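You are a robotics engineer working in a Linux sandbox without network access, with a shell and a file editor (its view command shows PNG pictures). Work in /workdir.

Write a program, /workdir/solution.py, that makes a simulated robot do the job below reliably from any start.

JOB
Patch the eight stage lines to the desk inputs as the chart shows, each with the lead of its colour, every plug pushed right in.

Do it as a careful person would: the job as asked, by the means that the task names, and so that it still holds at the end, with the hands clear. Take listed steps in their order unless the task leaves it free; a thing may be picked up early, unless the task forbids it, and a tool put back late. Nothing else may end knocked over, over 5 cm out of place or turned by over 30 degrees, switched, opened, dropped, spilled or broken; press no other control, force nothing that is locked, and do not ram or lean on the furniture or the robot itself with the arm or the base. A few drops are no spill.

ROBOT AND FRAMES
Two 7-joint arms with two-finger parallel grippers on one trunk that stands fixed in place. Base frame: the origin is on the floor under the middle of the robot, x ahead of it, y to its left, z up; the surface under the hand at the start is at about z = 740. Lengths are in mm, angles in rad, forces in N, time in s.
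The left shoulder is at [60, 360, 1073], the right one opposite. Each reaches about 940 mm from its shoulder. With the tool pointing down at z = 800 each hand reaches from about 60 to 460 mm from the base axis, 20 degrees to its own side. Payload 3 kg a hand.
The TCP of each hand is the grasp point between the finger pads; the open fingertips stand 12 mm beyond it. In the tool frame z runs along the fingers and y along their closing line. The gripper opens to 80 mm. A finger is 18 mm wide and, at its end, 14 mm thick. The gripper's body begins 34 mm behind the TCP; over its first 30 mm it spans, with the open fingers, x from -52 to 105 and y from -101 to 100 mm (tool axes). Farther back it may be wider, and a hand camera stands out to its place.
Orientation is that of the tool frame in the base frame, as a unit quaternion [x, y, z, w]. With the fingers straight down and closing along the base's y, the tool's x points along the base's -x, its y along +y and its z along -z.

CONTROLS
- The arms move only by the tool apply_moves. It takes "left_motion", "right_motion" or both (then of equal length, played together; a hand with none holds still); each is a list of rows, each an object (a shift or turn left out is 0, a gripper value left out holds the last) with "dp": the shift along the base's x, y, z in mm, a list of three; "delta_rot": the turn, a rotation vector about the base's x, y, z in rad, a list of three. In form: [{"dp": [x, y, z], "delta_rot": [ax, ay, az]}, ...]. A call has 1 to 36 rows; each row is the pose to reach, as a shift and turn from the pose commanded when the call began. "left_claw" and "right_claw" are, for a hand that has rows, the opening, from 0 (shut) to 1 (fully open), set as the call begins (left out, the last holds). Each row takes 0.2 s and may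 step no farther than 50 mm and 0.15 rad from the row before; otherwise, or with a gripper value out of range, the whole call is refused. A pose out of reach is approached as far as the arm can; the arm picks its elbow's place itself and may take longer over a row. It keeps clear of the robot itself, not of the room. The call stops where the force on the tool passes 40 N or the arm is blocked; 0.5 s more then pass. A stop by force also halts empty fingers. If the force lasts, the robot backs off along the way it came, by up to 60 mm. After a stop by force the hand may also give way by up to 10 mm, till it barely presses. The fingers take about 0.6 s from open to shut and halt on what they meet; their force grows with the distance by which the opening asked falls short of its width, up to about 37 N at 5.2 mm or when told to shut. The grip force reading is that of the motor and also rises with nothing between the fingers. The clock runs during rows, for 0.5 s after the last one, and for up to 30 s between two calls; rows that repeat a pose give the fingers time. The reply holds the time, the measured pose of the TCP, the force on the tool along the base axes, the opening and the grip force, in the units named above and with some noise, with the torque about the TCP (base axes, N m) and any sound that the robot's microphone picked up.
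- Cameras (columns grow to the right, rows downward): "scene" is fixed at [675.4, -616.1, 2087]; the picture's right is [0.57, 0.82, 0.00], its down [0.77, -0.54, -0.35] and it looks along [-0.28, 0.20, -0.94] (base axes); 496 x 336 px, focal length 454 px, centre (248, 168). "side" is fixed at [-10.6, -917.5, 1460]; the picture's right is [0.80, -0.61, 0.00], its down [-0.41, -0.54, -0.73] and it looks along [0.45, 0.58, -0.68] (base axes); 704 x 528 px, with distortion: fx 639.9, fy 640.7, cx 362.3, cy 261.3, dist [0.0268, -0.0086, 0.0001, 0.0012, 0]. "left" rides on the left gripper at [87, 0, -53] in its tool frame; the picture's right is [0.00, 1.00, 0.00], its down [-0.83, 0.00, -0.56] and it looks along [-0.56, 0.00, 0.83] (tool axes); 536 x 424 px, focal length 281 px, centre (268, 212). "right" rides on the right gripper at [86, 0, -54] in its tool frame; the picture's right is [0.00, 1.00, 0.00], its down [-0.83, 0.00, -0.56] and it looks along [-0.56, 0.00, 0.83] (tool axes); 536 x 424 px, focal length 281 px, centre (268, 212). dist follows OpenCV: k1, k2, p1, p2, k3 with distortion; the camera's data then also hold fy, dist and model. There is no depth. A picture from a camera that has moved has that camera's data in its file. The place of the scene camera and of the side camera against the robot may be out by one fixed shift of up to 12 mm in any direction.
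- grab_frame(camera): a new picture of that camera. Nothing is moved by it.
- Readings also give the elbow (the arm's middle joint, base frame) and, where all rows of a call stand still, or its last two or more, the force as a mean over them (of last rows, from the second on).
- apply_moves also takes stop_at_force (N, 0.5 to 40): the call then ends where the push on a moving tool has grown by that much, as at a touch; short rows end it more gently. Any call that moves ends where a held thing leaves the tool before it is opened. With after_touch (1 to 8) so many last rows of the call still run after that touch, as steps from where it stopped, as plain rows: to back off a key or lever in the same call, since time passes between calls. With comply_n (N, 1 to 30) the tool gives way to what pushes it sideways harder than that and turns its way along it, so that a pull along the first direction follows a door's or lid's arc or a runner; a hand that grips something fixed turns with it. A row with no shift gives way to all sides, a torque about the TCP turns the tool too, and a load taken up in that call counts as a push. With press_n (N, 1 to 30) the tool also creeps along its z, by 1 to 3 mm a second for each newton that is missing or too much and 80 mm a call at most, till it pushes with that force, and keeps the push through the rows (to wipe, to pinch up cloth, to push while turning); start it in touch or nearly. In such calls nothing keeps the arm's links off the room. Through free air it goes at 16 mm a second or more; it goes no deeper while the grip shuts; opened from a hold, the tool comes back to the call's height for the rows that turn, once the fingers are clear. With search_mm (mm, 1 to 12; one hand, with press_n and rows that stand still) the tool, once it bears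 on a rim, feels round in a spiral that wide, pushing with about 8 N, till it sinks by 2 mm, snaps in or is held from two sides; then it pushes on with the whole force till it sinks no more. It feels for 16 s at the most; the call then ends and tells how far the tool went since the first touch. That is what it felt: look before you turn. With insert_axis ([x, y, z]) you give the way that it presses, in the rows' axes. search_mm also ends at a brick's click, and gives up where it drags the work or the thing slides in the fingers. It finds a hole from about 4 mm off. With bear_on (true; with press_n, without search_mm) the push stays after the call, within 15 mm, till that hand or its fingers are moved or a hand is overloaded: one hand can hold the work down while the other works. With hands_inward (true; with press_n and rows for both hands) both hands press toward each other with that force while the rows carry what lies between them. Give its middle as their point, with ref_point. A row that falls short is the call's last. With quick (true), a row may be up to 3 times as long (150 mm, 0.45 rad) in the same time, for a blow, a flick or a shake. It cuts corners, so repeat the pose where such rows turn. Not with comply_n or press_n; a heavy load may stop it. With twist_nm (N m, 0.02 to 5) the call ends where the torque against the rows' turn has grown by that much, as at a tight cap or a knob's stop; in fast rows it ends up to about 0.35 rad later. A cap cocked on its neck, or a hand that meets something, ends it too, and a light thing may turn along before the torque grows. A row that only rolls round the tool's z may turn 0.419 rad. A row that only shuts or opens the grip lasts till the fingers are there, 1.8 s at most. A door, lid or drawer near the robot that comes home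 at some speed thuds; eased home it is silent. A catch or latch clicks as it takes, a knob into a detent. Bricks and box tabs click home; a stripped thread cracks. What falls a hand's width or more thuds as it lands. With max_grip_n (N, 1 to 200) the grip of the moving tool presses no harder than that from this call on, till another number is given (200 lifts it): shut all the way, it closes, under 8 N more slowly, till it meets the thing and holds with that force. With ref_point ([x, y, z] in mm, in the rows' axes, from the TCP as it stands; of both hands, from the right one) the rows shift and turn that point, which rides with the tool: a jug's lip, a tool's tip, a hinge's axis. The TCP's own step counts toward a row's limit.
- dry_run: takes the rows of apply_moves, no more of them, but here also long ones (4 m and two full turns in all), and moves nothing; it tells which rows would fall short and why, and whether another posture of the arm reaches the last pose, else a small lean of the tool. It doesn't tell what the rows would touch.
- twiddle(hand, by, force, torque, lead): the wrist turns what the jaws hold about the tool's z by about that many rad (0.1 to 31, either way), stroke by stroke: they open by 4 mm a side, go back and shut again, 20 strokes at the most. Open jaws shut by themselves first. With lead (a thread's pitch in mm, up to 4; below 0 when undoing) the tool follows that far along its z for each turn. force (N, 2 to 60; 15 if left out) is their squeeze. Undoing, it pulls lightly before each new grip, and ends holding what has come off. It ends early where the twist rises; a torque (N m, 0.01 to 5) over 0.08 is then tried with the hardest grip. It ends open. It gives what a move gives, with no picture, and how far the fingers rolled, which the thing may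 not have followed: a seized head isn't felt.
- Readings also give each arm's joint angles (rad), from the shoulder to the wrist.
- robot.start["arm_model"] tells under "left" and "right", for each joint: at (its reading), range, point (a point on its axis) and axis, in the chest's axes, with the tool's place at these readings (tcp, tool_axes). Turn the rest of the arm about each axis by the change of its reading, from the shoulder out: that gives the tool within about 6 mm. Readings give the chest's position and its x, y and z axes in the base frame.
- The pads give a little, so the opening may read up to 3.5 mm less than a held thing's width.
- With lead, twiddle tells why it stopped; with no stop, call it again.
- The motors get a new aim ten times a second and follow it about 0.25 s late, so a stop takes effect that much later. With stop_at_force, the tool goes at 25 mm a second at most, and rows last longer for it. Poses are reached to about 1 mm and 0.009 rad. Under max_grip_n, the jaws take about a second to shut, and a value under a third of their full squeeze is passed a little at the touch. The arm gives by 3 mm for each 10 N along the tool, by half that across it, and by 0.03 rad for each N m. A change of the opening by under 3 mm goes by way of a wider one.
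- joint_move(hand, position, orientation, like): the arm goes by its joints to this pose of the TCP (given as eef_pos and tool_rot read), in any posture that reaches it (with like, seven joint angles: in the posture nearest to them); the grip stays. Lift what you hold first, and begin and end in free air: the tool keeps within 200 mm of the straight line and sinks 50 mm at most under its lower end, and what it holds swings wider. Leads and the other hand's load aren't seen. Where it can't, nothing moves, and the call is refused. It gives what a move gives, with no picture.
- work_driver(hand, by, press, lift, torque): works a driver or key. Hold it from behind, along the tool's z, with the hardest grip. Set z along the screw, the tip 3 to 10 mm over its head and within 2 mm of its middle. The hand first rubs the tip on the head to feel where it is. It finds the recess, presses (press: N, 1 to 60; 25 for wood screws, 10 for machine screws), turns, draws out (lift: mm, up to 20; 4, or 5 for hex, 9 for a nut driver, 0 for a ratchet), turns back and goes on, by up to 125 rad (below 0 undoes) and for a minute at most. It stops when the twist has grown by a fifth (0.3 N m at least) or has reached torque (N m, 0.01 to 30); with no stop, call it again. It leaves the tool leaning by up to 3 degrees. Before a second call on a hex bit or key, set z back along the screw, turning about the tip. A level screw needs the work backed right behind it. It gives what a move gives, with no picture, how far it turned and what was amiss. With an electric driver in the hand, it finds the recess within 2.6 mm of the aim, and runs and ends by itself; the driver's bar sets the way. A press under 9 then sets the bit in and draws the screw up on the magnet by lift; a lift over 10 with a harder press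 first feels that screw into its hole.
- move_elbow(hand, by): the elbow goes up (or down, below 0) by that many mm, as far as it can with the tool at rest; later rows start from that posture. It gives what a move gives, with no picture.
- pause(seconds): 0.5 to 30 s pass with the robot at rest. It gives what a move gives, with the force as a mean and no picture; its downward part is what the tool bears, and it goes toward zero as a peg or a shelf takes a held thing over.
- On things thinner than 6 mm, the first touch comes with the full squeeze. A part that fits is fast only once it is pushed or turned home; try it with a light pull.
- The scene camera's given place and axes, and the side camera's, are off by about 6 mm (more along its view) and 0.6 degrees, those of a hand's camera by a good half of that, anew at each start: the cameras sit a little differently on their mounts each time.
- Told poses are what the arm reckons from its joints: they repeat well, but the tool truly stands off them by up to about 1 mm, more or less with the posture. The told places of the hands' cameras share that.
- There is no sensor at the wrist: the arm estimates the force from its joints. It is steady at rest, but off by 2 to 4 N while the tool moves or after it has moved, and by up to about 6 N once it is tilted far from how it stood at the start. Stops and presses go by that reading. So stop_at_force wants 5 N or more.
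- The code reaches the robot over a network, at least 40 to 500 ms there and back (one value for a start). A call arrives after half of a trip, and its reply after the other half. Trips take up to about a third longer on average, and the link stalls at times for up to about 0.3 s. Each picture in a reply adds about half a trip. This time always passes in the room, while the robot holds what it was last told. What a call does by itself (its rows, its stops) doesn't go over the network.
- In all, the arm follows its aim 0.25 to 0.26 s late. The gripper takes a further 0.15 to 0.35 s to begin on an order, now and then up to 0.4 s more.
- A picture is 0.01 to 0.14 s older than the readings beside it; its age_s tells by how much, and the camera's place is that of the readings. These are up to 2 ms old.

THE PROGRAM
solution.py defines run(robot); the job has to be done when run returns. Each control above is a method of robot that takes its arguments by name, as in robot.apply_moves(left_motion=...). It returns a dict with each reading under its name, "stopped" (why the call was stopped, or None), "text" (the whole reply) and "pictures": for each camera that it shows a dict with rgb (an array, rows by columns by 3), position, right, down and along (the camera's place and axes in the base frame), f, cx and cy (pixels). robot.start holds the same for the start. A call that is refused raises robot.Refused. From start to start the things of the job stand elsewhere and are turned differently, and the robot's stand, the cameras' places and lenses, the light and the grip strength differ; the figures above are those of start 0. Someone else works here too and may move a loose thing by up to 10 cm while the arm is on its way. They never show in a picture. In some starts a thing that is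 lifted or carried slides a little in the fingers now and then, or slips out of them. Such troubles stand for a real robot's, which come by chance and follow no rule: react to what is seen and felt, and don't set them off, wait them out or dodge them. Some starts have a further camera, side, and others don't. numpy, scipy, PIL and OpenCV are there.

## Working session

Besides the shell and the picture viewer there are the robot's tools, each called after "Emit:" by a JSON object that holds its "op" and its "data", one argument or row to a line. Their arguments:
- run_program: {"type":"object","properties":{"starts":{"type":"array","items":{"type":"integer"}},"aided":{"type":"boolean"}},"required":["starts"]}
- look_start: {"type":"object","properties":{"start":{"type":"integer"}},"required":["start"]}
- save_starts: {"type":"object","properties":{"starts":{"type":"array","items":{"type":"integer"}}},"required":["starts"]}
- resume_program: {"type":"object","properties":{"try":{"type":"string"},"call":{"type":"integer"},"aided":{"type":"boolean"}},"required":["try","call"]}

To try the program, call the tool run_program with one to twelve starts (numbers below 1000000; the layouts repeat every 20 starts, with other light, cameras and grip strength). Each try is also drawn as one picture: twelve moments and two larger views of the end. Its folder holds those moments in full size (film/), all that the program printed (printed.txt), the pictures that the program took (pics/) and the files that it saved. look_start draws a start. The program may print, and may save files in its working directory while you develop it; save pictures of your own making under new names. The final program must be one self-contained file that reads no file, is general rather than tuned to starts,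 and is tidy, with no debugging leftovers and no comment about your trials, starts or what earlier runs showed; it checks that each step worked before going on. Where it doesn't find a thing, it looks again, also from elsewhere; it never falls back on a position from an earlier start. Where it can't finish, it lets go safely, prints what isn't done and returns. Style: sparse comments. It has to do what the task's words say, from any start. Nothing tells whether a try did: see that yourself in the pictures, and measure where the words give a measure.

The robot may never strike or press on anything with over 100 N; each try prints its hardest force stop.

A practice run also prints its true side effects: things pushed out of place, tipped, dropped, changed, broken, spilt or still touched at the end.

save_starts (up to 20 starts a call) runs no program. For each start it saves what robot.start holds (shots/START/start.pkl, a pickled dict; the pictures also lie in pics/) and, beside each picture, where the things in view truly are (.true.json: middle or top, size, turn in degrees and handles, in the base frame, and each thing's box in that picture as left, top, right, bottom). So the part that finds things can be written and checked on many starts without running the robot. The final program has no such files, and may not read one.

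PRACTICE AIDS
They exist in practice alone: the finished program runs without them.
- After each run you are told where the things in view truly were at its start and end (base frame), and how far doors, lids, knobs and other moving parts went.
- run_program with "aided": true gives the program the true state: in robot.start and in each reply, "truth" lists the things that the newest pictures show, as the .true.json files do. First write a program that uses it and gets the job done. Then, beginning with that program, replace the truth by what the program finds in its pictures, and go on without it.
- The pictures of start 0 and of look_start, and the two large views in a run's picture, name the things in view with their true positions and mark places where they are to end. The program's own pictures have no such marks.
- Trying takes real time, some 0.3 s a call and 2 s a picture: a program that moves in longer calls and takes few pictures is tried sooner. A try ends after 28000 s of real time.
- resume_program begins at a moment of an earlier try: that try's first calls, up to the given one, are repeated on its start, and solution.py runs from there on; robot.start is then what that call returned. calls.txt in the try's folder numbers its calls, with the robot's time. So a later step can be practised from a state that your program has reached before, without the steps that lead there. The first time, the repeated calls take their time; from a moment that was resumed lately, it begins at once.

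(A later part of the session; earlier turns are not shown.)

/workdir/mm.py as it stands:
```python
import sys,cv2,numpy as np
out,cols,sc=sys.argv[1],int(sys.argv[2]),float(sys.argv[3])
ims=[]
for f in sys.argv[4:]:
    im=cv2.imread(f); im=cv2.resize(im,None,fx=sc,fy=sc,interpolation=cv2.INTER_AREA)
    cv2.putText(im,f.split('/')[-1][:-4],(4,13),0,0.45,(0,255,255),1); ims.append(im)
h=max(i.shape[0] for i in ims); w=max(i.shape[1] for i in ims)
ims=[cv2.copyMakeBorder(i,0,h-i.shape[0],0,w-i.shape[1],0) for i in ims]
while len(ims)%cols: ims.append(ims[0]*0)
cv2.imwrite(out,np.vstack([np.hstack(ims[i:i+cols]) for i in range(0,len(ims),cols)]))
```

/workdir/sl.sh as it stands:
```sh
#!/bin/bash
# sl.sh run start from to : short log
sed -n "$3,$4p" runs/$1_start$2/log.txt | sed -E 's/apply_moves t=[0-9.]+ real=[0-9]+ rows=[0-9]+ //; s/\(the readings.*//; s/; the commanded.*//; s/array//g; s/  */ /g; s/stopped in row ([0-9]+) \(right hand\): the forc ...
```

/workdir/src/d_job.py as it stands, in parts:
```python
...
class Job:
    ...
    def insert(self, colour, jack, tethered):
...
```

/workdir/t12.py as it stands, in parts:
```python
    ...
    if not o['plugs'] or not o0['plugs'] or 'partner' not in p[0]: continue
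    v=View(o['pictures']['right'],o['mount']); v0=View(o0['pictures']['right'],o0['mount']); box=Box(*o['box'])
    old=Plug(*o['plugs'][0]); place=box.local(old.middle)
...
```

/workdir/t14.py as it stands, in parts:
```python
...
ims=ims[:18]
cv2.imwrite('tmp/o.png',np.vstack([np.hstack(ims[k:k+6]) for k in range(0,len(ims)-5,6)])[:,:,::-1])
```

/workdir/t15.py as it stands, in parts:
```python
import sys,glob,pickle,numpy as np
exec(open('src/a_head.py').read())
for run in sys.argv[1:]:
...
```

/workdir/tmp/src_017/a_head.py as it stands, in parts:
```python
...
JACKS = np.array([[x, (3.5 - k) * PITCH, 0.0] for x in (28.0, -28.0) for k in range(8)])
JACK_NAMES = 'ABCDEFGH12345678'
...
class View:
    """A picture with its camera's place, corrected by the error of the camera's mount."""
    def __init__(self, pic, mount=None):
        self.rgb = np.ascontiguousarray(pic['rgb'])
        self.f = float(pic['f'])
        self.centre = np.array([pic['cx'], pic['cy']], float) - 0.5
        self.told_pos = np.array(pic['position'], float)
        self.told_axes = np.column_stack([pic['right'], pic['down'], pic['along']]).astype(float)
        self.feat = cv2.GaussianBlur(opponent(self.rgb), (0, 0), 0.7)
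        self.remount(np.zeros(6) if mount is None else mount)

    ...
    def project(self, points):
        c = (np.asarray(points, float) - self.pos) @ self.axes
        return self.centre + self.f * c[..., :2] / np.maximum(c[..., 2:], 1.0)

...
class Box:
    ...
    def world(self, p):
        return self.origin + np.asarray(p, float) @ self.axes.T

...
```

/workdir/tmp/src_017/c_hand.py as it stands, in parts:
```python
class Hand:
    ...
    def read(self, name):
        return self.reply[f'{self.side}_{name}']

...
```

```bash
cd /workdir; nproc; for a in "018 20 493" "018 22 690" "018 22 765" "018 24 444" "018 27 757" "016 3 753"; do set -- $a; echo "== $a"; W=170 ./sl.sh $1 $2 $(($3-8)) $(($3)) | grep -v ' dry ' ; done
```

```text
2
== 018 20 493
 #374 p=[27.8 -119.2 144.7] F=[-1.6, -0.4, -0.7] w=12.7
 #375 p=[28. -118.9 84.2] F=[-2.1, 0.0, 0.3] w=12.7
n071_held [('grey', '', 'hd', 0, 'sl', -89, 0.5)] [1.7 0.3 64.9] -0.9
 #377 p=[27.4 -120. 71.3] F=[-0.5, 0.5, 1.1] w=12.7
 #378 p=[27.7 -120.3 53.6] F=[-0.3, -2.6, 3.6] w=12.7
entered 11.3
 #379 p=[28.9 -121.2 36.6] F=[-3.8, -4.5, 22.2] w=12.7
 #380 p=[29.3 -121.4 35.7] F=[-6.4, -3.5, 29.7] w=12.7
pushed False [-1.6 0.7 29.2] [-6.4, -3.5, 29.7]
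== 018 22 690
entered -0.3
 #522 p=[-28.2 -18.1 75.7] F=[0.3, 1.1, 1.3] w=13.0
n113_held [('green', '', 'hd', 0, 'sl', -88, 0.35)] [1.8 0.3 60.1] -2.3
 box 0.78 0.76 [0.1 -0.6 0. ] -0.04
 #524 p=[-28.8 -17. 67. ] F=[1.1, 0.6, 2.1] w=13.0
 #525 p=[-28.3 -17. 49.2] F=[2.4, -0.8, 2.0] w=13.0
entered 11.0
 #526 p=[-27.1 -16.9 31. ] F=[0.0, 0.0, 9.2] w=13.0 stop8 F
pushed False [0.9 1.3 29.2] [0.0, 0.0, 9.2]
== 018 22 765
n123_held [('purple', '', 'hd', 0, 'sl', -88, 0.52)] [3.3 0.5 64.7] -2.4
 box 0.99 0.67 [0. -0.8 0. ] -0.09
 #578 p=[-28. 49.1 70.3] F=[0.1, 0.4, 3.1] w=12.8
 #579 p=[-27.9 50. 52.9] F=[2.1, 2.0, 4.6] w=12.8
entered 11.9
 #580 p=[-26.7 49.6 36.1] F=[1.1, 1.4, 27.6] w=12.8
 #581 p=[-26.3 48.9 31.3] F=[2.4, -1.2, 25.7] w=13.0
 #582 p=[-26.3 48.8 29.9] F=[0.8, -0.3, 32.9] w=13.0
pushed False [0. 1.5 35. ] [0.8, -0.3, 32.9]
== 018 24 444
n061_held [('grey', '', 'hd', 0, 'sl', -89, 0.64)] [2.3 -0.4 63.6] -1.5
 box 0.69 0.79 [-0.3 -0.2 0. ] -0.01
 #340 p=[-27.3 -51.7 70.5] F=[0.0, 0.2, -0.7] w=13.0
 #341 p=[-27.7 -51.4 51.8] F=[2.8, -0.8, 0.8] w=13.0
entered 11.8
 #342 p=[-27. -51. 32.6] F=[-1.6, -0.1, 17.3] w=13.0
 #343 p=[-27.3 -50.9 29.8] F=[-3.4, -0.3, 22.8] w=13.0
 #344 p=[-27. -50.7 29.8] F=[-6.9, -0.7, 33.0] w=13.1
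pushed False [1.5 0.9 33.8] [-6.9, -0.7, 33.0]
== 018 27 757
n135_held [('purple', '', 'hd', 0, 'sl', -89, 0.48)] [1.5 0.2 70.8] -0.7
 box 0.85 0.64 [-0.3 -0.2 0. ] -0.16
 #574 p=[28.5 16.3 77.8] F=[0.8, -3.0, 1.3] w=13.0
 #575 p=[28.4 16.1 59.3] F=[1.9, -3.6, 2.1] w=13.0
entered 11.5
 #576 p=[30.3 16.4 40.7] F=[-0.1, -4.2, 16.3] w=13.0
 #577 p=[30.9 16.6 39.3] F=[0.4, -2.7, 20.7] w=13.0
 #578 p=[30.5 16.7 35.5] F=[-2.4, -3.4, 24.8] w=13.0
pushed False [-1.5 0.9 35.4] [-2.4, -3.4, 24.8]
== 016 3 753
 #612 p=[28.6 118.9 85.8] F=[-1.0, -0.1, -0.7] w=12.8
n111_held [('red', '', 'hd', 0, 'sl', -86, 0.52)] [4.9 1.2 70. ] -4.2
 #614 p=[29.6 117.9 77.2] F=[-1.9, -0.7, 0.5] w=12.8
 #615 p=[28.9 118. 58.2] F=[-1.0, -2.0, -1.3] w=12.8
entered 12.0
 #616 p=[29.7 121.9 45.2] F=[-8.1, 5.2, 27.0] w=13.0
 #617 p=[28.8 124. 43. ] F=[-5.5, 2.4, 2.1] w=13.0 stop4 passed its limit at 43 N 
 #618 p=[29.2 123.2 36.2] F=[-11.9, 9.1, 26.2] w=13.0
pushed False [-2. 0. 34.2] [-11.9, 9.1, 26.2]
```

```bash
cd /workdir; cat > t16.py <<'E'
import sys,pickle,glob,cv2,numpy as np
exec(open('src/a_head.py').read())
ims=[]
for f,j in zip(sys.argv[1::2],sys.argv[2::2]):
    o=pickle.load(open(f,'rb')); p=o['pictures']['right']; pos,rot=o['pose']
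    q=dict(p)
    for n in ('right','down','along'): q[n]=rot@p[n]
    q['position']=pos+rot@p['position']
    v=View(q,o['mount']); b=Box(*o['box'])
    c=v.project(b.world(JACKS[JACK_NAMES.index(j)]))
    im=cv2.resize(v.rgb[:,:,::-1],None,fx=3,fy=3,interpolation=cv2.INTER_CUBIC)
    im=np.clip(255*(im/255.)**0.7,0,255).astype(np.uint8)
    for k in range(16):
        u=(v.project(b.world(JACKS[k]))+.5)*3
        cv2.putText(im,JACK_NAMES[k],tuple(map(int,u-[5,-5])),0,0.5,(255,255,0),1)
    x,y=((c+.5)*3).astype(int); im=cv2.copyMakeBorder(im,400,400,400,400,0)[y+400-330:y+400+200,x+400-290:x+400+290].copy()
    cv2.putText(im,f[5:]+' '+j,(4,14),0,0.5,(0,255,255),1)
    ims.append(im)
while len(ims)%3: ims.append(ims[0]*0)
cv2.imwrite('tmp/o.png',np.vstack([np.hstack(ims[i:i+3]) for i in range(0,len(ims),3)]))
E
python3 t16.py runs/018_start20/n071_held.pkl H runs/018_start22/n113_held.pkl 5 runs/018_start22/n123_held.pkl 3 runs/018_start24/n061_held.pkl 6 runs/018_start27/n135_held.pkl D runs/016_start3/n111_held.pkl A
```

```text
(no output)
```

View /workdir/tmp/o.png

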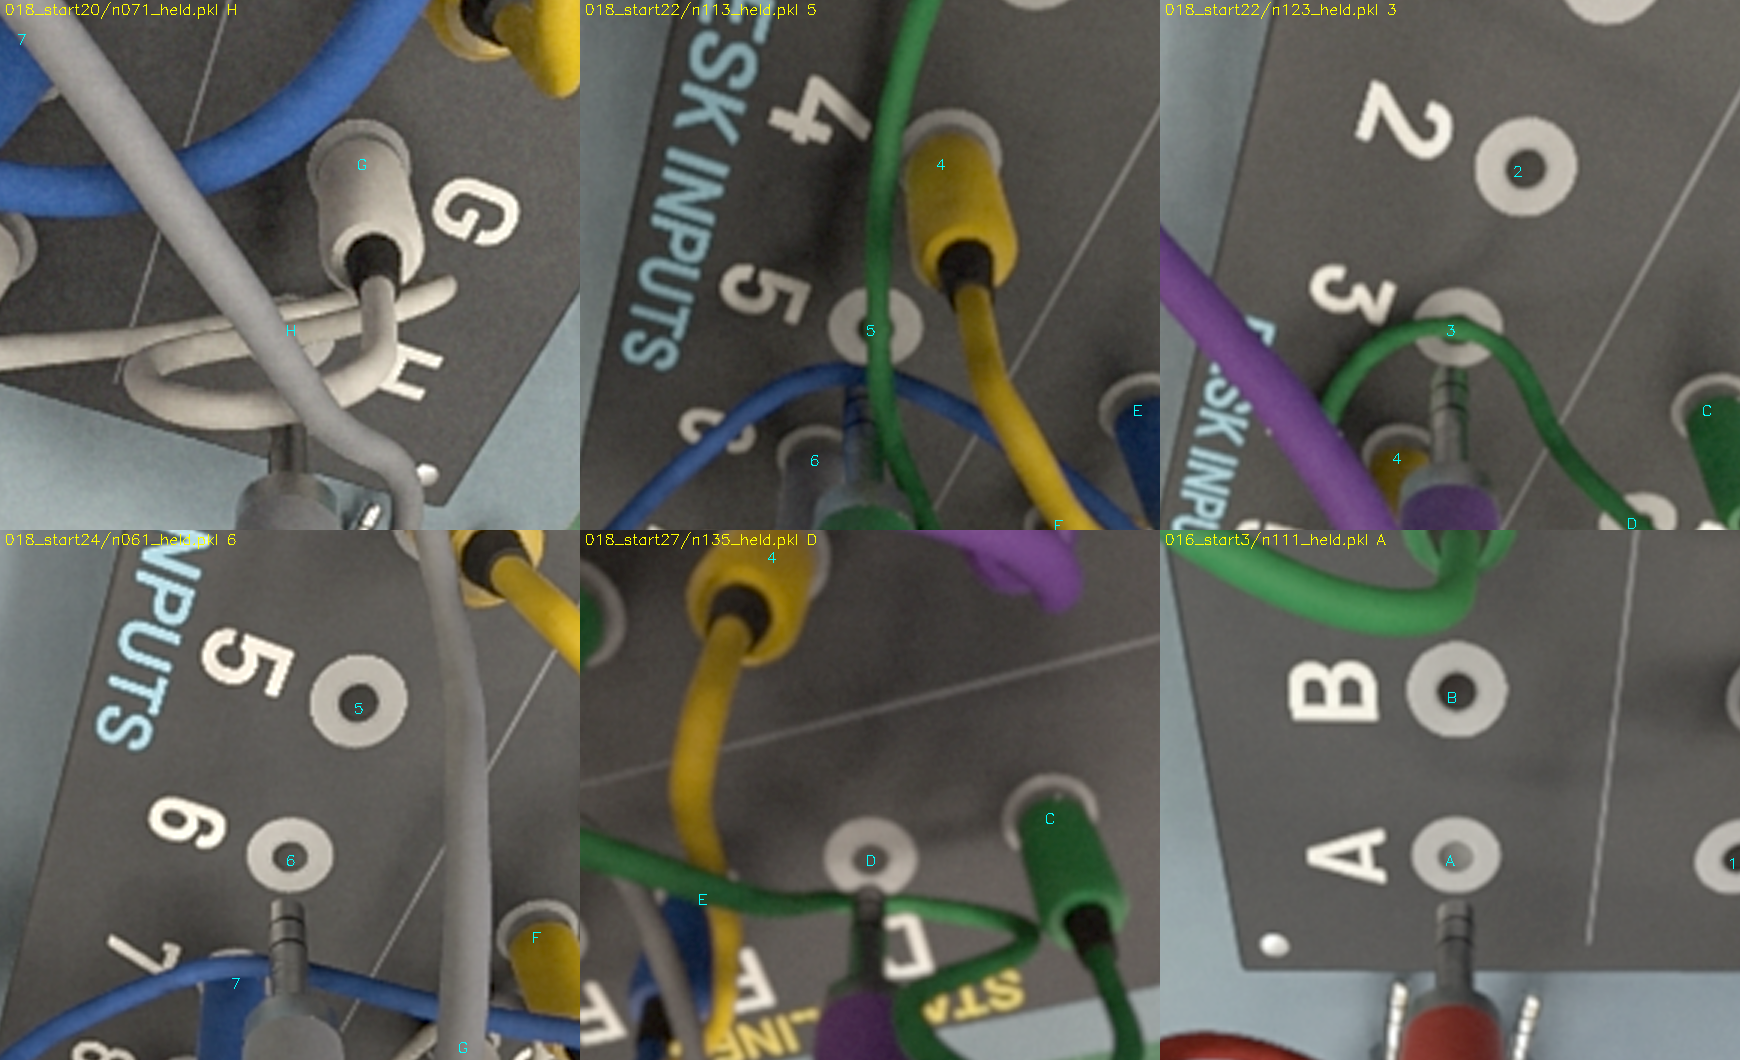

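```bash
cd /workdir; cat t15.py; cat > t17.py <<'E'
import sys,pickle,glob,re,numpy as np
exec(open('src/a_head.py').read())
for d in sys.argv[1:]:
    L=open(d+'/log.txt').read().split('\n'); last=None; out=[]
    for l in L:
        m=re.match(r'(n\d+_held)',l)
        if m: last=m.group(1)
        m=re.match(r'in (\w)$',l)
        if m:
            o=pickle.load(open(f'{d}/{last}.pkl','rb')); b=Box(*o['box']); x,y,z=o['pose'][1][:,0]@b.axes
            out.append(f"{m.group(1)}:{np.degrees(np.arctan2(-y,-x)):.0f}")
        if 'snag' in l: out.append('s')
    print(d,' '.join(out))
E
python3 t17.py runs/016_start* runs/017_start* runs/011_start*; ls runs/016_start13/*side_in* | tail -3; ls runs/016_start*/*side_in* | wc -l
```

```text
import sys,glob,pickle,numpy as np
exec(open('src/a_head.py').read())
for run in sys.argv[1:]:
  for d in sorted(glob.glob(f'runs/{run}_*')):
    print(d); seen={}
    for f in sorted(glob.glob(d+'/n*_lead.pkl')+glob.glob(d+'/n*_end.pkl')):
        o=pickle.load(open(f,'rb')); box=Box(*o['box'])
        for t in o.get('truth') or []:
            c=t['name'].split()[0]
            if 'lead' in t['name'] and list(o['seated'].values()).count(c)==2:
                p=box.local(t['centre']); js=[j for j,k in o['seated'].items() if k==c]
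                p[:2]-=JACKS[js,:2].mean(0)
                seen.setdefault(c,[]).append(f"({p[0]:.0f},{p[1]:.0f},{p[2]:.0f}|{t['top_z']-box.origin[2]:.0f},{box.local(t['corners'])[:,2].min():.0f})")
    for c,v in seen.items(): print('  ',c,' '.join(v))
runs/016_start0 8:0 8:0 G:90 s 7:0 7:0 E:90 4:-0 F:90 6:-0 5:0 C:90 3:-0 D:90 2:0 A:90 1:-0 B:90
runs/016_start13 8:-30 G:60 7:-30 E:60 4:-30 F:30 s s 6:-30 H:30 5:-30 C:60 3:-30 D:30 2:-30 A:60 1:-30 s B:30
runs/016_start16 8:0 G:90 7:-0 E:90 4:1 F:-30 6:-0 s s H:-30 s s s 5:0 C:90 3:0 D:-30 2:0 A:90 1:-0 B:-30
runs/016_start3 8:-0 G:91 7:0 E:90 4:-0 F:0 6:0 s s s s H:-0 5:0 C:90 3:0 D:0 s 2:-0 A:90 1:0
runs/017_start0 8:-70 G:75 7:-70 E:75 4:-70 F:75
runs/017_start13 8:-70 G:75 7:-70 E:75 4:-70 s s F:75
runs/017_start16 8:-70 s s G:75 7:-70 E:75 4:-70 s s F:75
runs/017_start3 8:-30 G:75 7:-30 E:75 4:-30 s s F:75
runs/011_start0 
runs/011_start13 
runs/011_start16 
runs/011_start3 
runs/016_start13/n076_side_in.jpg
runs/016_start13/n081_side_in.jpg
runs/016_start13/n091_side_in.jpg
64
```

```bash
cd /workdir; cat > t18.py <<'E'
import sys,glob,re,cv2,numpy as np
rows=[]
for d in sys.argv[2:]:
    L=[l[3] for l in open(d+'/log.txt') if re.match(r'in \w$',l)]
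    F=sorted(glob.glob(d+'/n*_side_in.jpg'))
    if not F: continue
    import pickle,json
    ims=[]
    exec(open('src/a_head.py').read())
    o=pickle.load(open(sorted(glob.glob(d+'/n*_lead.pkl'))[0],'rb')); b=Box(*o['box'])
    c=np.array([-10.6,-917.5,1460]); R=np.array([[.80,-.61,0],[-.41,-.54,-.73],[.45,.58,-.68]])
    p=R@(b.origin+[0,0,40]-c); u,v=(p[:2]/p[2]*640+[362,261]).astype(int)
    for j in sys.argv[1]:
        if j in L:
            im=cv2.imread(F[len(L)-1-L[::-1].index(j)]); im=cv2.copyMakeBorder(im,150,150,150,150,0)[v+150-90:v+150+80,u+150-110:u+150+110]
            im=cv2.resize(im,None,fx=2,fy=2,interpolation=cv2.INTER_CUBIC); cv2.putText(im,d[5:]+' '+j,(4,14),0,0.5,(0,255,255),1)
        else: im=np.zeros((340,440,3),np.uint8)
        ims.append(im)
    rows.append(np.hstack(ims))
cv2.imwrite('tmp/o.png',np.vstack(rows))
E
python3 t18.py 6532 runs/016_start0 runs/016_start13 runs/016_start16 runs/016_start3
```

```text
(no output)
```

View /workdir/tmp/o.png

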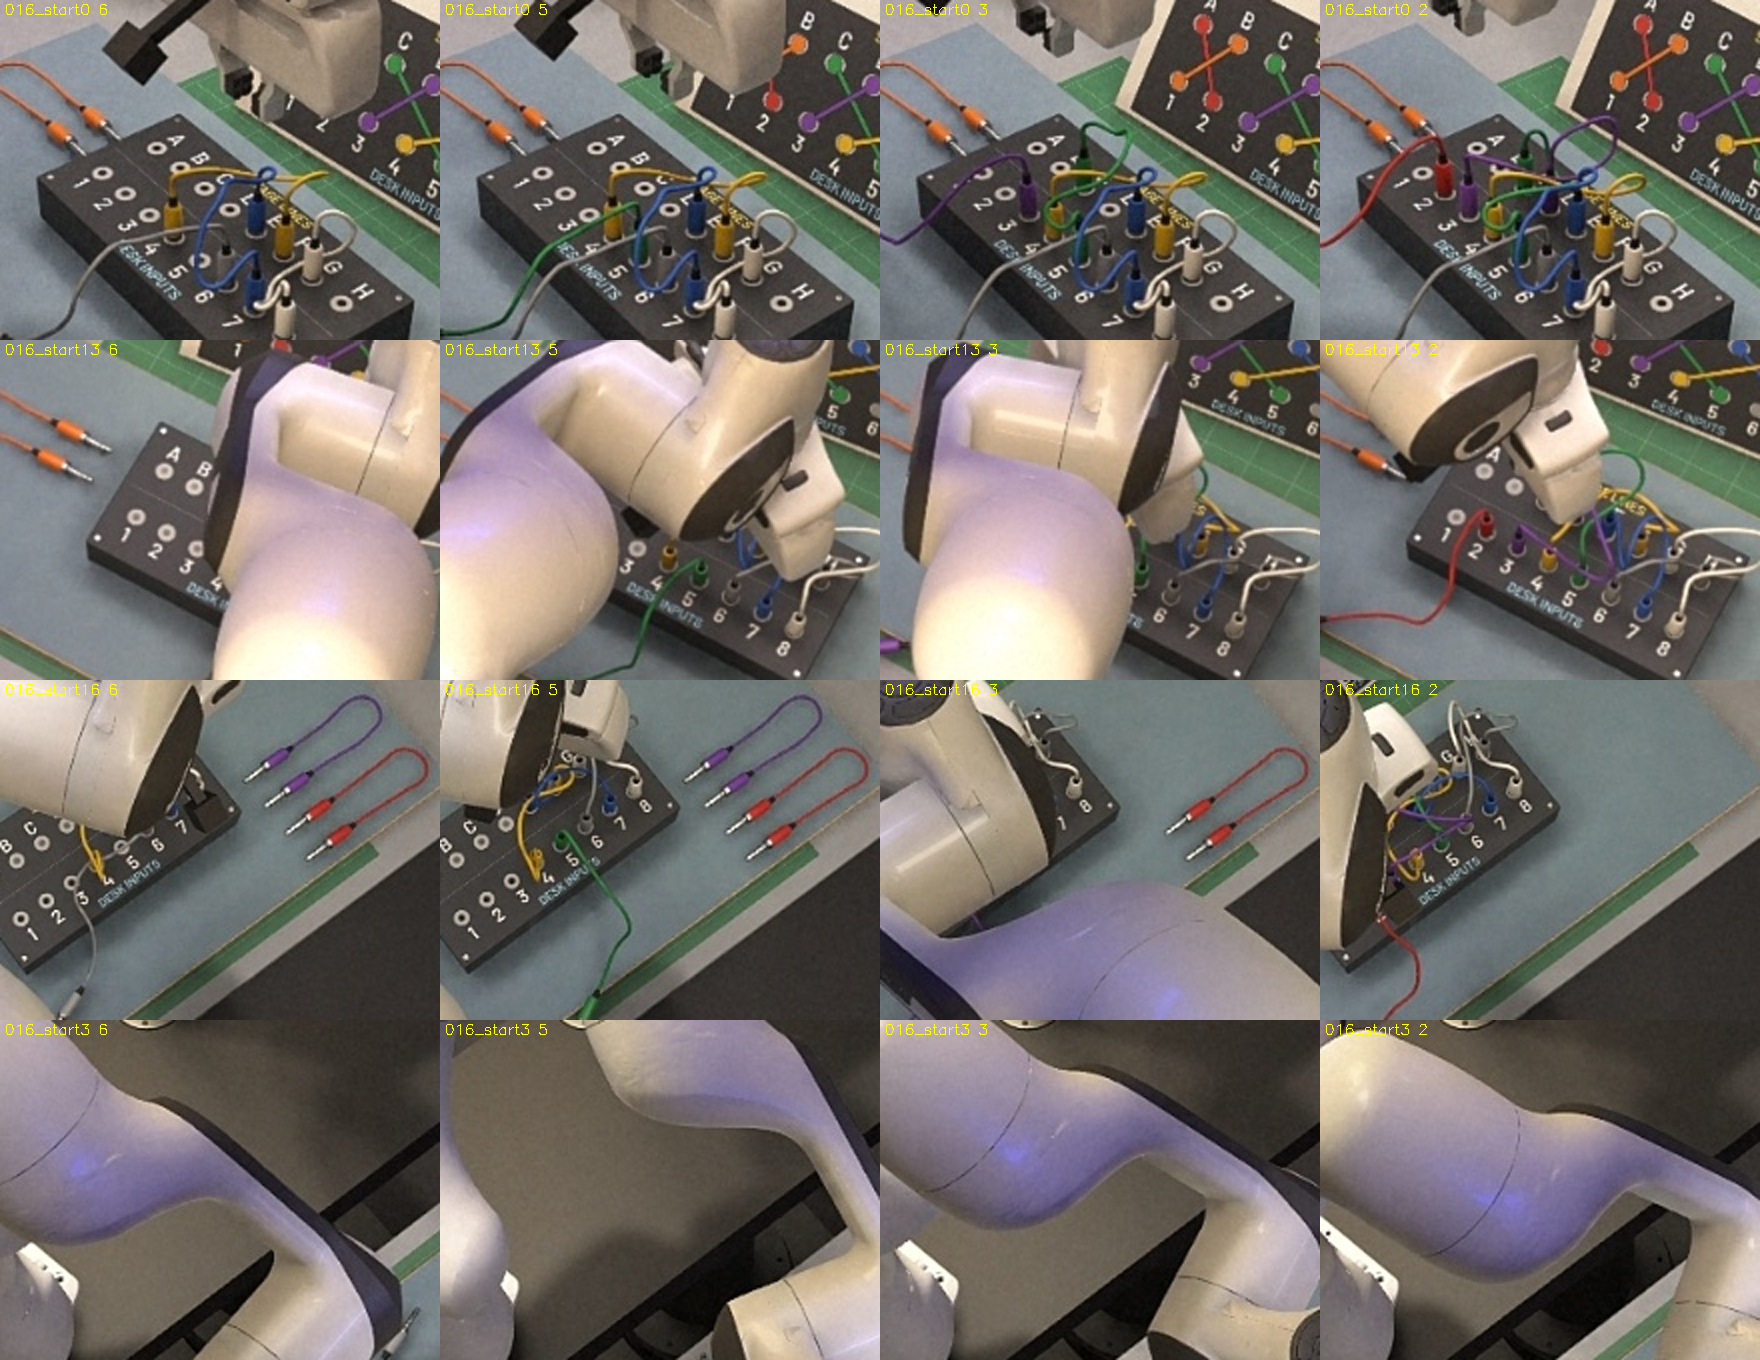

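```bash
cd /workdir; ls runs/018_start27 | grep -E 'n1(7[0-9]|8[0-2]).*jpg'; python3 mm.py tmp/o.png 3 1.1 runs/018_start27/n17[4-9]*.jpg
```

```text
n170_inspect.jpg
n171_inspect.jpg
n172_inspect.jpg
n173_inspect.jpg
n174_inspect.jpg
n175_lead.jpg
n176_pick.jpg
n177_TROUBLE.jpg
n178_snag.jpg
n179_snag.jpg
n180_snag.jpg
n181_lead.jpg
n182_pick.jpg
```

View /workdir/tmp/o.png

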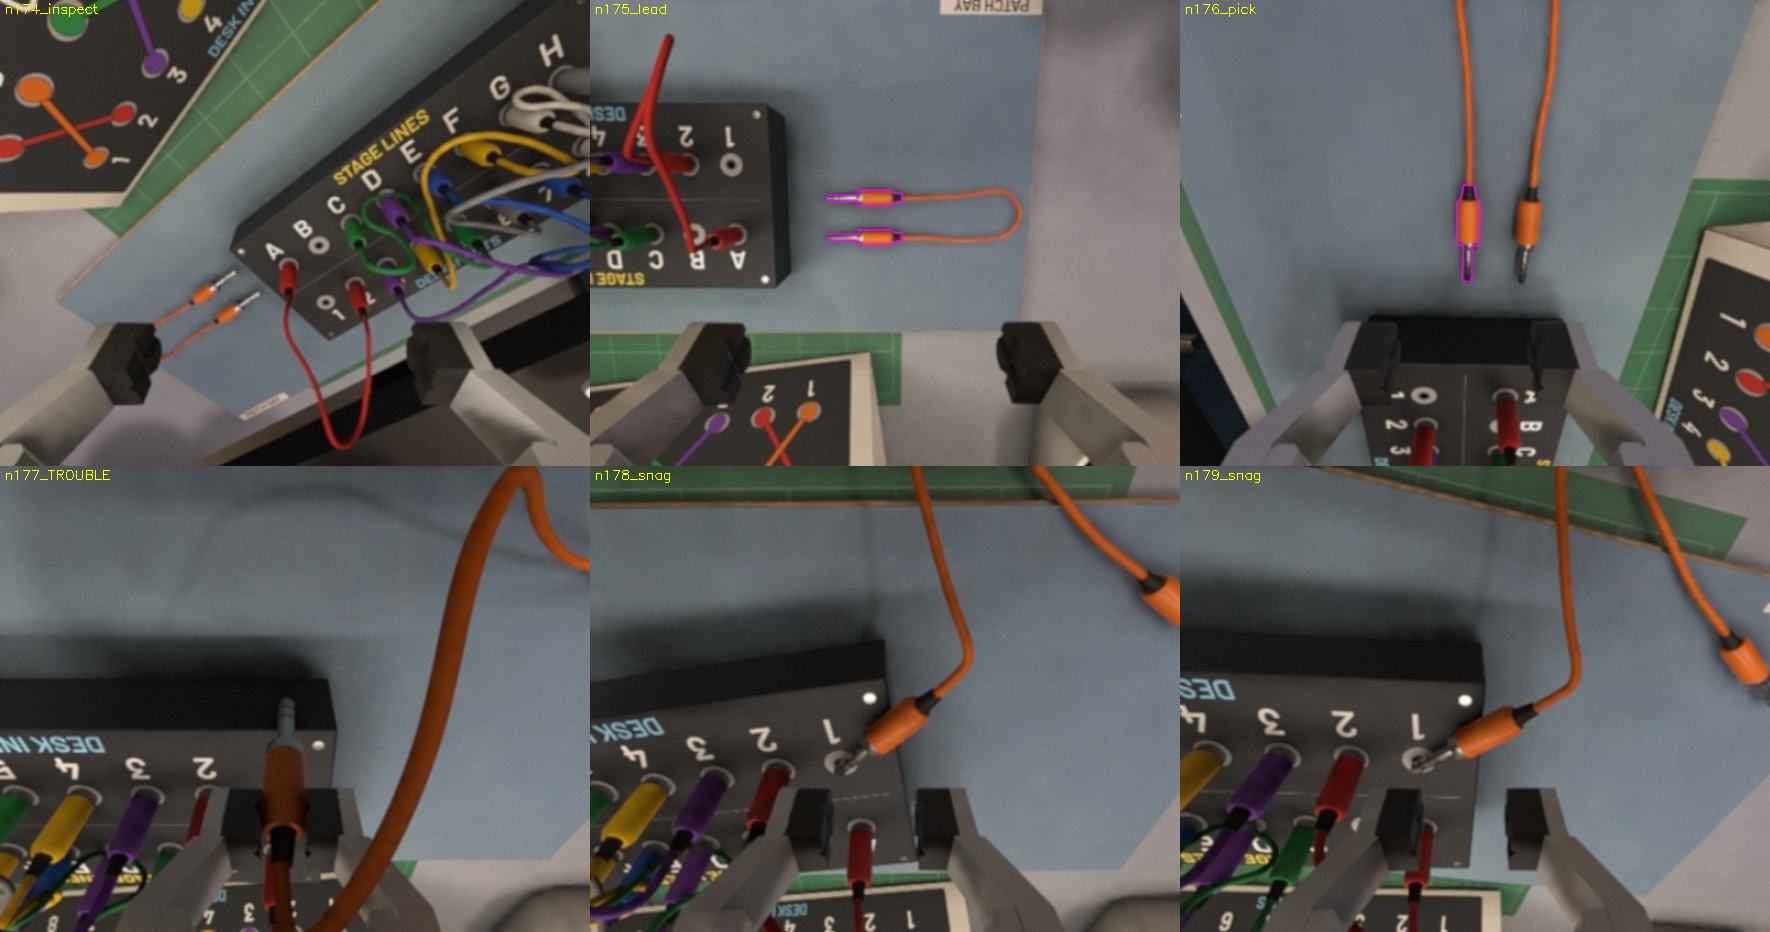

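```bash
cd /workdir; cat > t19.py <<'E'
import sys,re,glob
import numpy as np
one=[]
for f in sorted(sum([glob.glob(f'runs/{r}_start*/log.txt') for r in sys.argv[1:]],[])):
    L=open(f).read().split('\n')
    for i,l in enumerate(L):
        if l.startswith('pushed'):
            k=i-1; F=[]
            while L[k].startswith('    #'):
                F.insert(0,(re.search(r'F=\[(.*?)\]',L[k]).group(1).split(', ')[2],re.search(r'p=\[(.*?)\]',L[k]).group(1).split()[2],'S' if 'stopped' in L[k] else '')); k-=1
            if len(F)>1 or 'False' in l: print(f[5:-8],i,L[k],F,l[:32])
            else: one.append((float(F[0][0]),float(re.search(r'\[(.*?)\]',l).group(1).split()[2])))
one=np.array(one); print(len(one),np.percentile(one,[0,5,25,50,75,95,100],axis=0))
E
python3 t19.py 016 017 018
```

```text
016_start0 129 entered 4.6 [('-3.7', '45.6', 'S'), ('9.7', '35.9', '')] pushed True [ 2.2  0.1 33.4] [-0
016_start0 177 entered 10.7 [('20.1', '40.8', ''), ('22.1', '36.9', ''), ('27.3', '34.5', '')] pushed True [-1.9 -1.7 35.3] [-3
016_start0 245 entered 11.8 [('16.1', '40.1', ''), ('18.2', '37.1', '')] pushed True [-3.5  0.  33.2] [5.
016_start0 315 entered 0.1 [('-1.4', '39.3', 'S'), ('28.7', '29.3', '')] pushed True [-0.8  0.1 27.4] [-1
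016_start0 359 entered 12.3 [('20.5', '42.1', ''), ('20.1', '37.8', '')] pushed True [-2.2 -1.6 34. ] [-0
016_start0 445 entered 12.3 [('14.1', '40.5', ''), ('19.5', '38.4', '')] pushed True [-1.6 -1.3 33.3] [-3
016_start0 584 entered 12.2 [('19.6', '41.4', ''), ('18.6', '37.8', '')] pushed True [-2.8 -0.8 33.6] [7.
016_start0 738 entered 12.2 [('20.4', '42.3', ''), ('23.2', '38.9', '')] pushed True [-4.1 -1.1 34.4] [0.
016_start0 779 entered 12.0 [('16.3', '30.2', ''), ('24.4', '28.5', '')] pushed True [-0.   0.7 32.9] [-1
016_start0 833 entered 5.3 [('8.4', '64.6', ''), ('3.2', '63.1', 'S'), ('3.3', '62.6', 'S'), ('4.8', '62.8', 'S')] pushed False [-2.6 -5.7 10.5] [-
016_start0 879 entered 12.5 [('22.4', '37.1', ''), ('21.7', '33.3', ''), ('26.0', '30.4', '')] pushed True [-2.  -1.5 36.2] [-3
016_start13 75 entered 11.3 [('16.8', '30.4', ''), ('18.0', '27.2', '')] pushed True [-2.6 -0.7 33.2] [0.
016_start13 149 entered 12.6 [('15.3', '41.2', ''), ('15.2', '37.1', '')] pushed True [-3.5 -0.6 34.8] [-0
016_start13 223 entered 11.3 [('14.2', '31.3', ''), ('17.3', '28.7', '')] pushed True [-1.3 -0.5 32.8] [1.
016_start13 274 entered 5.6 [('1.6', '49.4', 'S'), ('13.0', '39.4', ''), ('17.2', '37.4', '')] pushed True [ 1.8  0.2 34.6] [-0
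016_start13 327 entered -0.1 [('0.3', '35.1', 'S'), ('12.5', '31.8', '')] pushed True [ 0.6  0.4 29.9] [-3
016_start13 365 entered 11.7 [('18.0', '36.1', ''), ('22.6', '33.8', '')] pushed True [-3.5  0.1 33.2] [0.
016_start13 402 entered 10.7 [('13.8', '34.1', ''), ('18.2', '31.4', '')] pushed True [-1.7 -0.1 33.1] [-2
016_start13 475 entered 11.8 [('16.8', '43.8', ''), ('17.9', '39.9', ''), ('21.2', '37.', '')] pushed True [-5.3 -0.4 35.5] [2.
016_start13 516 entered 11.5 [('19.7', '41.4', ''), ('21.1', '37.2', '')] pushed True [-3.8  0.8 33.6] [6.
016_start13 552 entered 11.6 [('14.1', '33.2', ''), ('16.3', '29.8', '')] pushed True [-2.5 -0.6 33.5] [2.
016_start13 653 entered 11.6 [('15.5', '41.', ''), ('15.9', '37.7', ''), ('19.8', '35.', '')] pushed True [-4.2  0.1 35. ] [1.
016_start16 51 entered 11.6 [('12.5', '35.4', ''), ('14.9', '32.6', '')] pushed True [-3.1 -0.4 34.7] [4.
016_start16 138 entered 11.5 [('14.8', '37.', ''), ('13.8', '34.4', '')] pushed True [-2.4  0.  34. ] [3.
016_start16 176 entered 11.8 [('13.6', '41.2', ''), ('16.0', '38.3', '')] pushed True [-1.1 -1.5 34.7] [-1
016_start16 228 entered 4.6 [('-1.7', '44.8', 'S'), ('9.4', '34.1', '')] pushed True [ 1.   0.6 33. ] [0.
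016_start16 263 entered 11.9 [('12.4', '38.3', ''), ('15.0', '35.4', '')] pushed True [-2.8  0.3 33.7] [3.
016_start16 302 entered 11.5 [('15.5', '40.9', ''), ('15.2', '37.', ''), ('18.9', '33.8', '')] pushed True [ 1.1  0.  37.1] [5.
016_start16 356 entered 11.8 [('12.1', '39.3', ''), ('15.2', '36.3', '')] pushed True [-1.9  0.4 33.6] [0.
016_start16 452 entered 11.2 [('14.5', '38.9', ''), ('12.0', '34.8', '')] pushed True [-0.  -1.9 34.7] [1.
016_start16 490 entered 11.2 [('15.6', '39.6', ''), ('15.7', '36.3', '')] pushed True [-2.5  0.5 34.5] [2.
016_start16 566 entered 11.9 [('13.4', '39.7', ''), ('11.9', '35.3', ''), ('14.4', '32.3', '')] pushed True [-1.8  0.4 38.9] [2.
016_start16 649 entered 5.3 [('-0.3', '30.9', 'S'), ('-8.4', '31.1', '')] pushed True [ 0.7  0.1 39.7] [0.
016_start16 687 entered 12.6 [('13.4', '37.8', ''), ('14.6', '34.3', '')] pushed True [-2.8  0.7 34.6] [4.
016_start3 87 entered 6.2 [('0.2', '32.6', 'S'), ('8.6', '32.9', '')] pushed True [ 1.1 -0.  34.5] [-2
016_start3 165 entered 11.5 [('13.5', '41.7', ''), ('11.5', '37.4', ''), ('13.7', '34.', '')] pushed True [-3.5  0.1 38.6] [-4
016_start3 203 entered 12.5 [('15.0', '38.6', ''), ('14.1', '34.4', '')] pushed True [-2.8  0.3 35.7] [6.
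016_start3 241 entered 11.0 [('19.9', '37.1', ''), ('21.6', '33.8', ''), ('27.6', '32.1', '')] pushed True [-3.2  0.7 33.4] [-2
016_start3 291 entered 12.6 [('13.2', '35.4', ''), ('17.1', '33.1', '')] pushed True [-3.1  0.1 34.9] [2.
016_start3 336 entered 11.9 [('17.7', '36.9', ''), ('22.6', '35.6', ''), ('3.4', '35.7', 'S')] pushed True [-5.1  0.6 31.7] [-3
016_start3 434 entered 12.5 [('18.6', '36.3', ''), ('19.6', '33.', '')] pushed True [-2.6  0.3 34.2] [6.
016_start3 475 entered 11.2 [('18.8', '44.1', ''), ('13.9', '37.9', ''), ('15.0', '34.2', '')] pushed True [-2.8 -0.  38.2] [-7
016_start3 541 entered 11.4 [('12.7', '40.2', ''), ('13.7', '35.9', '')] pushed True [-3.1  0.7 35.4] [3.
016_start3 576 entered 12.6 [('12.7', '38.', ''), ('11.5', '34.6', '')] pushed True [-3.4  0.6 34.9] [4.
016_start3 673 entered 12.2 [('17.2', '44.5', ''), ('14.1', '38.9', ''), ('14.4', '35.4', '')] pushed True [-3.4  0.7 37.7] [3.
016_start3 752 entered 12.0 [('27.0', '45.2', ''), ('2.1', '43.', 'S'), ('26.2', '36.2', '')] pushed False [-2.   0.  34.2] [-
016_start3 797 entered 11.4 [('21.3', '39.8', ''), ('22.4', '36.4', ''), ('24.3', '33.1', '')] pushed True [-2.9  1.2 35.7] [3.
017_start0 148 entered 1.5 [('0.7', '30.4', 'S'), ('23.3', '30.3', '')] pushed True [ 0.6  0.2 30.1] [-4
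017_start0 224 entered 11.1 [('13.0', '39.6', ''), ('17.1', '37.5', '')] pushed True [-2.1 -1.2 33.3] [-0
017_start16 136 entered 12.6 [('15.5', '37.2', ''), ('16.0', '33.4', '')] pushed True [-2.4  0.4 35. ] [-4
018_start20 492 entered 11.3 [('22.2', '36.6', ''), ('29.7', '35.7', '')] pushed False [-1.6  0.7 29.2] [-
018_start22 516 entered 10.9 [('15.3', '30.3', ''), ('18.4', '28.2', '')] pushed True [-0.8  0.9 33.4] [0.
018_start22 689 entered 11.0 [('9.2', '31.', 'S')] pushed False [ 0.9  1.3 29.2] [0
018_start22 764 entered 11.9 [('27.6', '36.1', ''), ('25.7', '31.3', ''), ('32.9', '29.9', '')] pushed False [ 0.   1.5 35. ] [0
018_start22 867 entered -0.0 [('2.6', '29.5', 'S'), ('1.7', '27.9', 'S')] pushed True [ 1.1  0.6 31.7] [-0
018_start24 166 entered 11.4 [('15.0', '35.', ''), ('8.9', '29.2', '')] pushed True [ 0.2 -0.9 36. ] [1.
018_start24 443 entered 11.8 [('17.3', '32.6', ''), ('22.8', '29.8', ''), ('33.0', '29.8', '')] pushed False [ 1.5  0.9 33.8] [-
018_start27 293 entered 11.3 [('12.9', '38.9', ''), ('19.0', '36.8', '')] pushed True [-1.3  0.5 34. ] [0.
018_start27 440 entered 11.0 [('16.2', '36.', ''), ('19.5', '33.9', '')] pushed True [-1.3  0.5 33.8] [2.
018_start27 626 entered 12.2 [('11.1', '43.2', ''), ('16.4', '40.8', '')] pushed True [-1.6  1.  34.5] [-1
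018_start27 680 entered 11.0 [('13.8', '40.7', ''), ('16.5', '37.5', '')] pushed True [-2.4  0.8 34.2] [0.
018_start27 756 entered 11.5 [('16.3', '40.7', ''), ('20.7', '39.3', ''), ('24.8', '35.5', '')] pushed False [-1.5  0.9 35.4] [-
018_start27 918 entered 11.4 [('13.8', '35.7', ''), ('15.3', '32.2', '')] pushed True [-2.   0.9 34.1] [3.
018_start27 1167 entered 10.7 [('13.6', '39.5', ''), ('16.7', '36.9', '')] pushed True [-0.6  0.9 32.8] [-3
105 [[ 4.2  28.1 ]
 [ 9.36 29.32]
 [13.1  30.9 ]
 [16.   31.5 ]
 [19.   32.3 ]
 [24.3  32.98]
 [29.1  33.9 ]]
```

```bash
cd /workdir; grep -lE '^BOOT' runs/*/log.txt; grep -hE '^(BOOT|RAMP|GRASP|OFF)' $(grep -lE '^BOOT' runs/*/log.txt | head -2) | cut -c1-420; grep -h '^pushed True' runs/018*/log.txt | awk '{print $0}' | sed -E 's/.*True \[([^]]*)\].*/\1/' | awk '{print $3}' | sort -n | tr '\n' ' '
```

```text
runs/019_start20/log.txt
runs/019_start22/log.txt
runs/019_start24/log.txt
runs/019_start27/log.txt
GRASP 30.3
RAMP 46.0/12/w13 45.7/13/w13 43.8/10/w13 42.8/11/w13 42.1/11/w13 41.0/11/w13 39.7/11/w13 39.0/12/w13 37.8/12/w13 36.8/11/w13* [(804.0, 1)] [-3.7, -2.4, 11.2]
OFF (0, 0) False 30.2
RAMP 37.1/8/w13 36.8/10/w13 35.0/8/w13 34.4/8/w13 32.9/9/w13 32.4/9/w13 30.8/7/w13 30.3/9/w13 29.2/9/w13 28.1/9/w13 27.3/9/w13 26.6/11/w13 26.6/14/w13 26.6/18/w13 26.5/21/w13 26.5/25/w13 26.5/29/w13 26.5/33/w13 26.4/36/w13 [(803.0, 1)] [-9.4, 2.6, 36.4]
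OFF (1.5, 0) False 30.1
RAMP 31.5/10/w13 29.8/8/w13 29.0/8/w13 27.6/8/w13 26.9/8/w13 26.1/8/w13 24.2/8/w13 23.9/8/w13 22.6/8/w13 22.2/8/w13 21.6/11/w13 21.6/13/w13 21.6/17/w13 21.6/21/w13 21.5/24/w13 21.5/28/w13 21.5/31/w13 20.6/32/w13 20.2/33/w13 18.1/31/w13 [(803.0, 1)] [-4.9, 1.1, 31.0]
OFF (-1.5, 0) True 29.9
RAMP 36.1/1/w13 35.5/0/w13 35.2/4/w13 35.2/4/w13 34.7/8/w13 34.2/10/w13 33.7/12/w13 33.0/14/w13 32.8/16/w13 32.5/18/w13 31.0/20/w13 30.5/20/w13 30.0/22/w13 29.7/23/w13 28.9/25/w13 28.6/26/w13 27.9/29/w13 27.6/30/w13 27.2/33/w13 26.9/34/w13 [(816.0, 7)] [-6.3, 7.3, 34.3]
OFF (0, 1.5) False 29.6
RAMP 35.9/2/w13 34.4/2/w13 34.0/2/w13 32.7/2/w13 31.8/2/w13 31.2/3/w13 30.7/5/w13 29.6/4/w13 28.8/4/w13 27.7/5/w13 27.1/5/w13 26.1/6/w13 24.9/8/w13 24.9/12/w13 24.6/14/w13 24.5/15/w13 23.7/16/w13 23.0/18/w13 22.3/19/w13 20.9/17/w13 [(812.0, 2)] [-5.7, -3.6, 17.1]
OFF (0, -1.5) False 30.0
RAMP 35.9/2/w13 34.9/2/w13 34.4/4/w13 34.3/5/w13 33.4/7/w13 33.0/9/w13 32.1/12/w13 30.8/9/w13 30.4/9/w13 29.1/9/w13 27.9/9/w13 26.5/9/w13 26.5/9/w13 25.2/9/w13 24.3/9/w13 22.6/9/w13* [(804.0, 1)] [0.1, 1.4, 9.2]
BOOT 0 False False 12.5 [(811.0, 1)]
RAMP 50.3/3/w12 49.9/6/w12 48.4/8/w12 46.9/10/w12 45.5/9/w12 44.3/10/w12 42.0/10/w12 41.9/11/w12 41.6/18/w12 41.5/22/w12 40.3/22/w12 38.5/22/w12 38.2/26/w12 38.1/30/w12 38.1/6/w12 [(803.0, 1)] [-4.1, 2.3, 6.3]
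BOOT 7 False False 12.7 [(816.0, 1)]
RAMP 50.9/-2/w13 50.5/1/w13 49.1/2/w13 47.6/2/w13 46.2/2/w13 44.7/3/w13 43.7/5/w13 42.7/8/w13 42.1/10/w13 39.6/9/w13 38.8/9/w13 36.9/9/w13 35.3/8/w13 33.8/8/w13 32.6/8/w13* 31.6/13/w13 31.6/17/w13 31.6/25/w13 31.5/29/w13 [(803.0, 0)] [-6.5, 1.9, 29.2]
GRASP 20.2
RAMP 41.2/11/w13 39.2/9/w13 38.8/9/w13 37.2/9/w13 36.5/9/w13 35.4/10/w13 34.7/10/w13 33.1/10/w13 32.7/10/w13* [(804.0, 1)] [0.2, -0.5, 9.9]
OFF (0, 0) False 19.8
RAMP 34.8/10/w13 33.8/10/w13 33.8/10/w13 32.3/10/w13 31.1/10/w13 29.8/11/w13 28.4/10/w13 28.1/11/w13 27.4/12/w13 27.4/15/w13 27.4/19/w13 27.4/23/w13 27.3/27/w13 27.3/30/w13 27.3/34/w13 27.2/38/w13 [(803.0, 1)] [-2.3, 4.1, 37.8]
OFF (1.5, 0) False 20.4
RAMP 38.7/2/w13 33.9/6/w13 33.6/7/w13 32.9/9/w13 32.4/11/w13 31.9/12/w13 30.5/10/w13 29.4/10/w13 28.4/9/w13 27.6/10/w13 26.5/10/w13 25.3/9/w13 24.4/10/w13 23.6/11/w13 22.0/10/w13 22.0/12/w13 21.9/17/w13 21.9/20/w13 21.9/24/w13 21.5/26/w13 [(803.0, 1)] [-0.3, -0.1, 26.0]
OFF (-1.5, 0) True 20.5
RAMP 39.1/6/w13 38.3/7/w13 37.6/7/w13 36.7/7/w13 35.9/10/w13 35.5/13/w13 35.4/14/w13 34.6/15/w13 34.0/18/w13 33.3/20/w13 32.0/18/w13 30.6/17/w13 30.1/17/w13 28.7/17/w13 27.7/17/w13 27.0/16/w13 25.7/16/w13 25.3/16/w13 23.6/16/w13* [(804.0, 2)] [-3.7, 3.8, 15.5]
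OFF (0, 1.5) True 19.7
RAMP 34.6/3/w13 34.2/4/w13 33.5/6/w13 33.2/8/w13 32.5/10/w13 32.1/12/w13 32.0/13/w13 30.1/10/w13 28.4/10/w13 27.6/10/w13 26.7/10/w13 26.1/10/w13 25.0/10/w13 24.2/10/w13 22.8/10/w13* [(804.0, 1)] [-3.5, -1.4, 10.2]
OFF (0, -1.5) False 20.4
RAMP 36.1/10/w13 36.0/10/w13 34.9/10/w13 33.6/11/w13 32.8/11/w13 31.5/11/w13 30.5/11/w13 29.4/10/w13 28.8/12/w13 28.8/15/w13 28.7/19/w13 27.5/19/w13 27.2/22/w13 27.2/28/w13 27.2/32/w13 27.1/36/w13 [(803.0, 1)] [-2.8, 3.9, 35.8]
BOOT 0 True False 12.8 [(822.0, 1)]
RAMP 52.3/5/w13 50.8/4/w13 49.1/3/w13 47.5/3/w13 46.2/5/w13 45.3/8/w13 44.5/10/w13 44.0/13/w13 41.1/10/w13 40.2/10/w13 38.5/10/w13 37.2/9/w13 35.7/10/w13 34.2/9/w13* 34.0/16/w13 33.2/18/w13 32.8/21/w13 32.7/29/w13 28.8/18/w13 [(803.0, 0)] [-4.1, -0.6, 17.7]
BOOT 7 False False 13.3 [(817.0, 0)]
RAMP 52.0/1/w13 50.3/3/w13 49.1/4/w13 47.6/4/w13 46.5/4/w13 44.8/5/w13 43.7/6/w13 42.8/8/w13 41.7/10/w13 41.0/13/w13 39.3/11/w13 37.5/11/w13 36.4/11/w13 34.8/10/w13 33.1/11/w13 32.0/11/w13* 30.8/12/w13 30.5/17/w13 28.4/17/w13 [(803.0, 0)] [-2.0, 0.7, 17.4]
28.3 28.6 29.1 29.3 29.4 29.5 29.7 30. 30.1 30.1 30.3 30.3 30.4 30.4 30.6 30.7 30.8 31. 31. 31. 31. 31. 31.1 31.1 31.2 31.2 31.3 31.3 31.3 31.3 31.4 31.4 31.4 31.4 31.5 31.5 31.6 31.6 31.6 31.7 31.8 31.8 31.8 31.8 31.8 32. 32. 32. 32.1 32.2 32.3 32.4 32.4 32.4 32.5 32.5 32.5 32.5 32.7 32.8 32.8 32.9 32.9 33. 33.2 33.4 33.7 33.8 33.8 33.9 34. 34.1 34.2 34.5 36. 
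```

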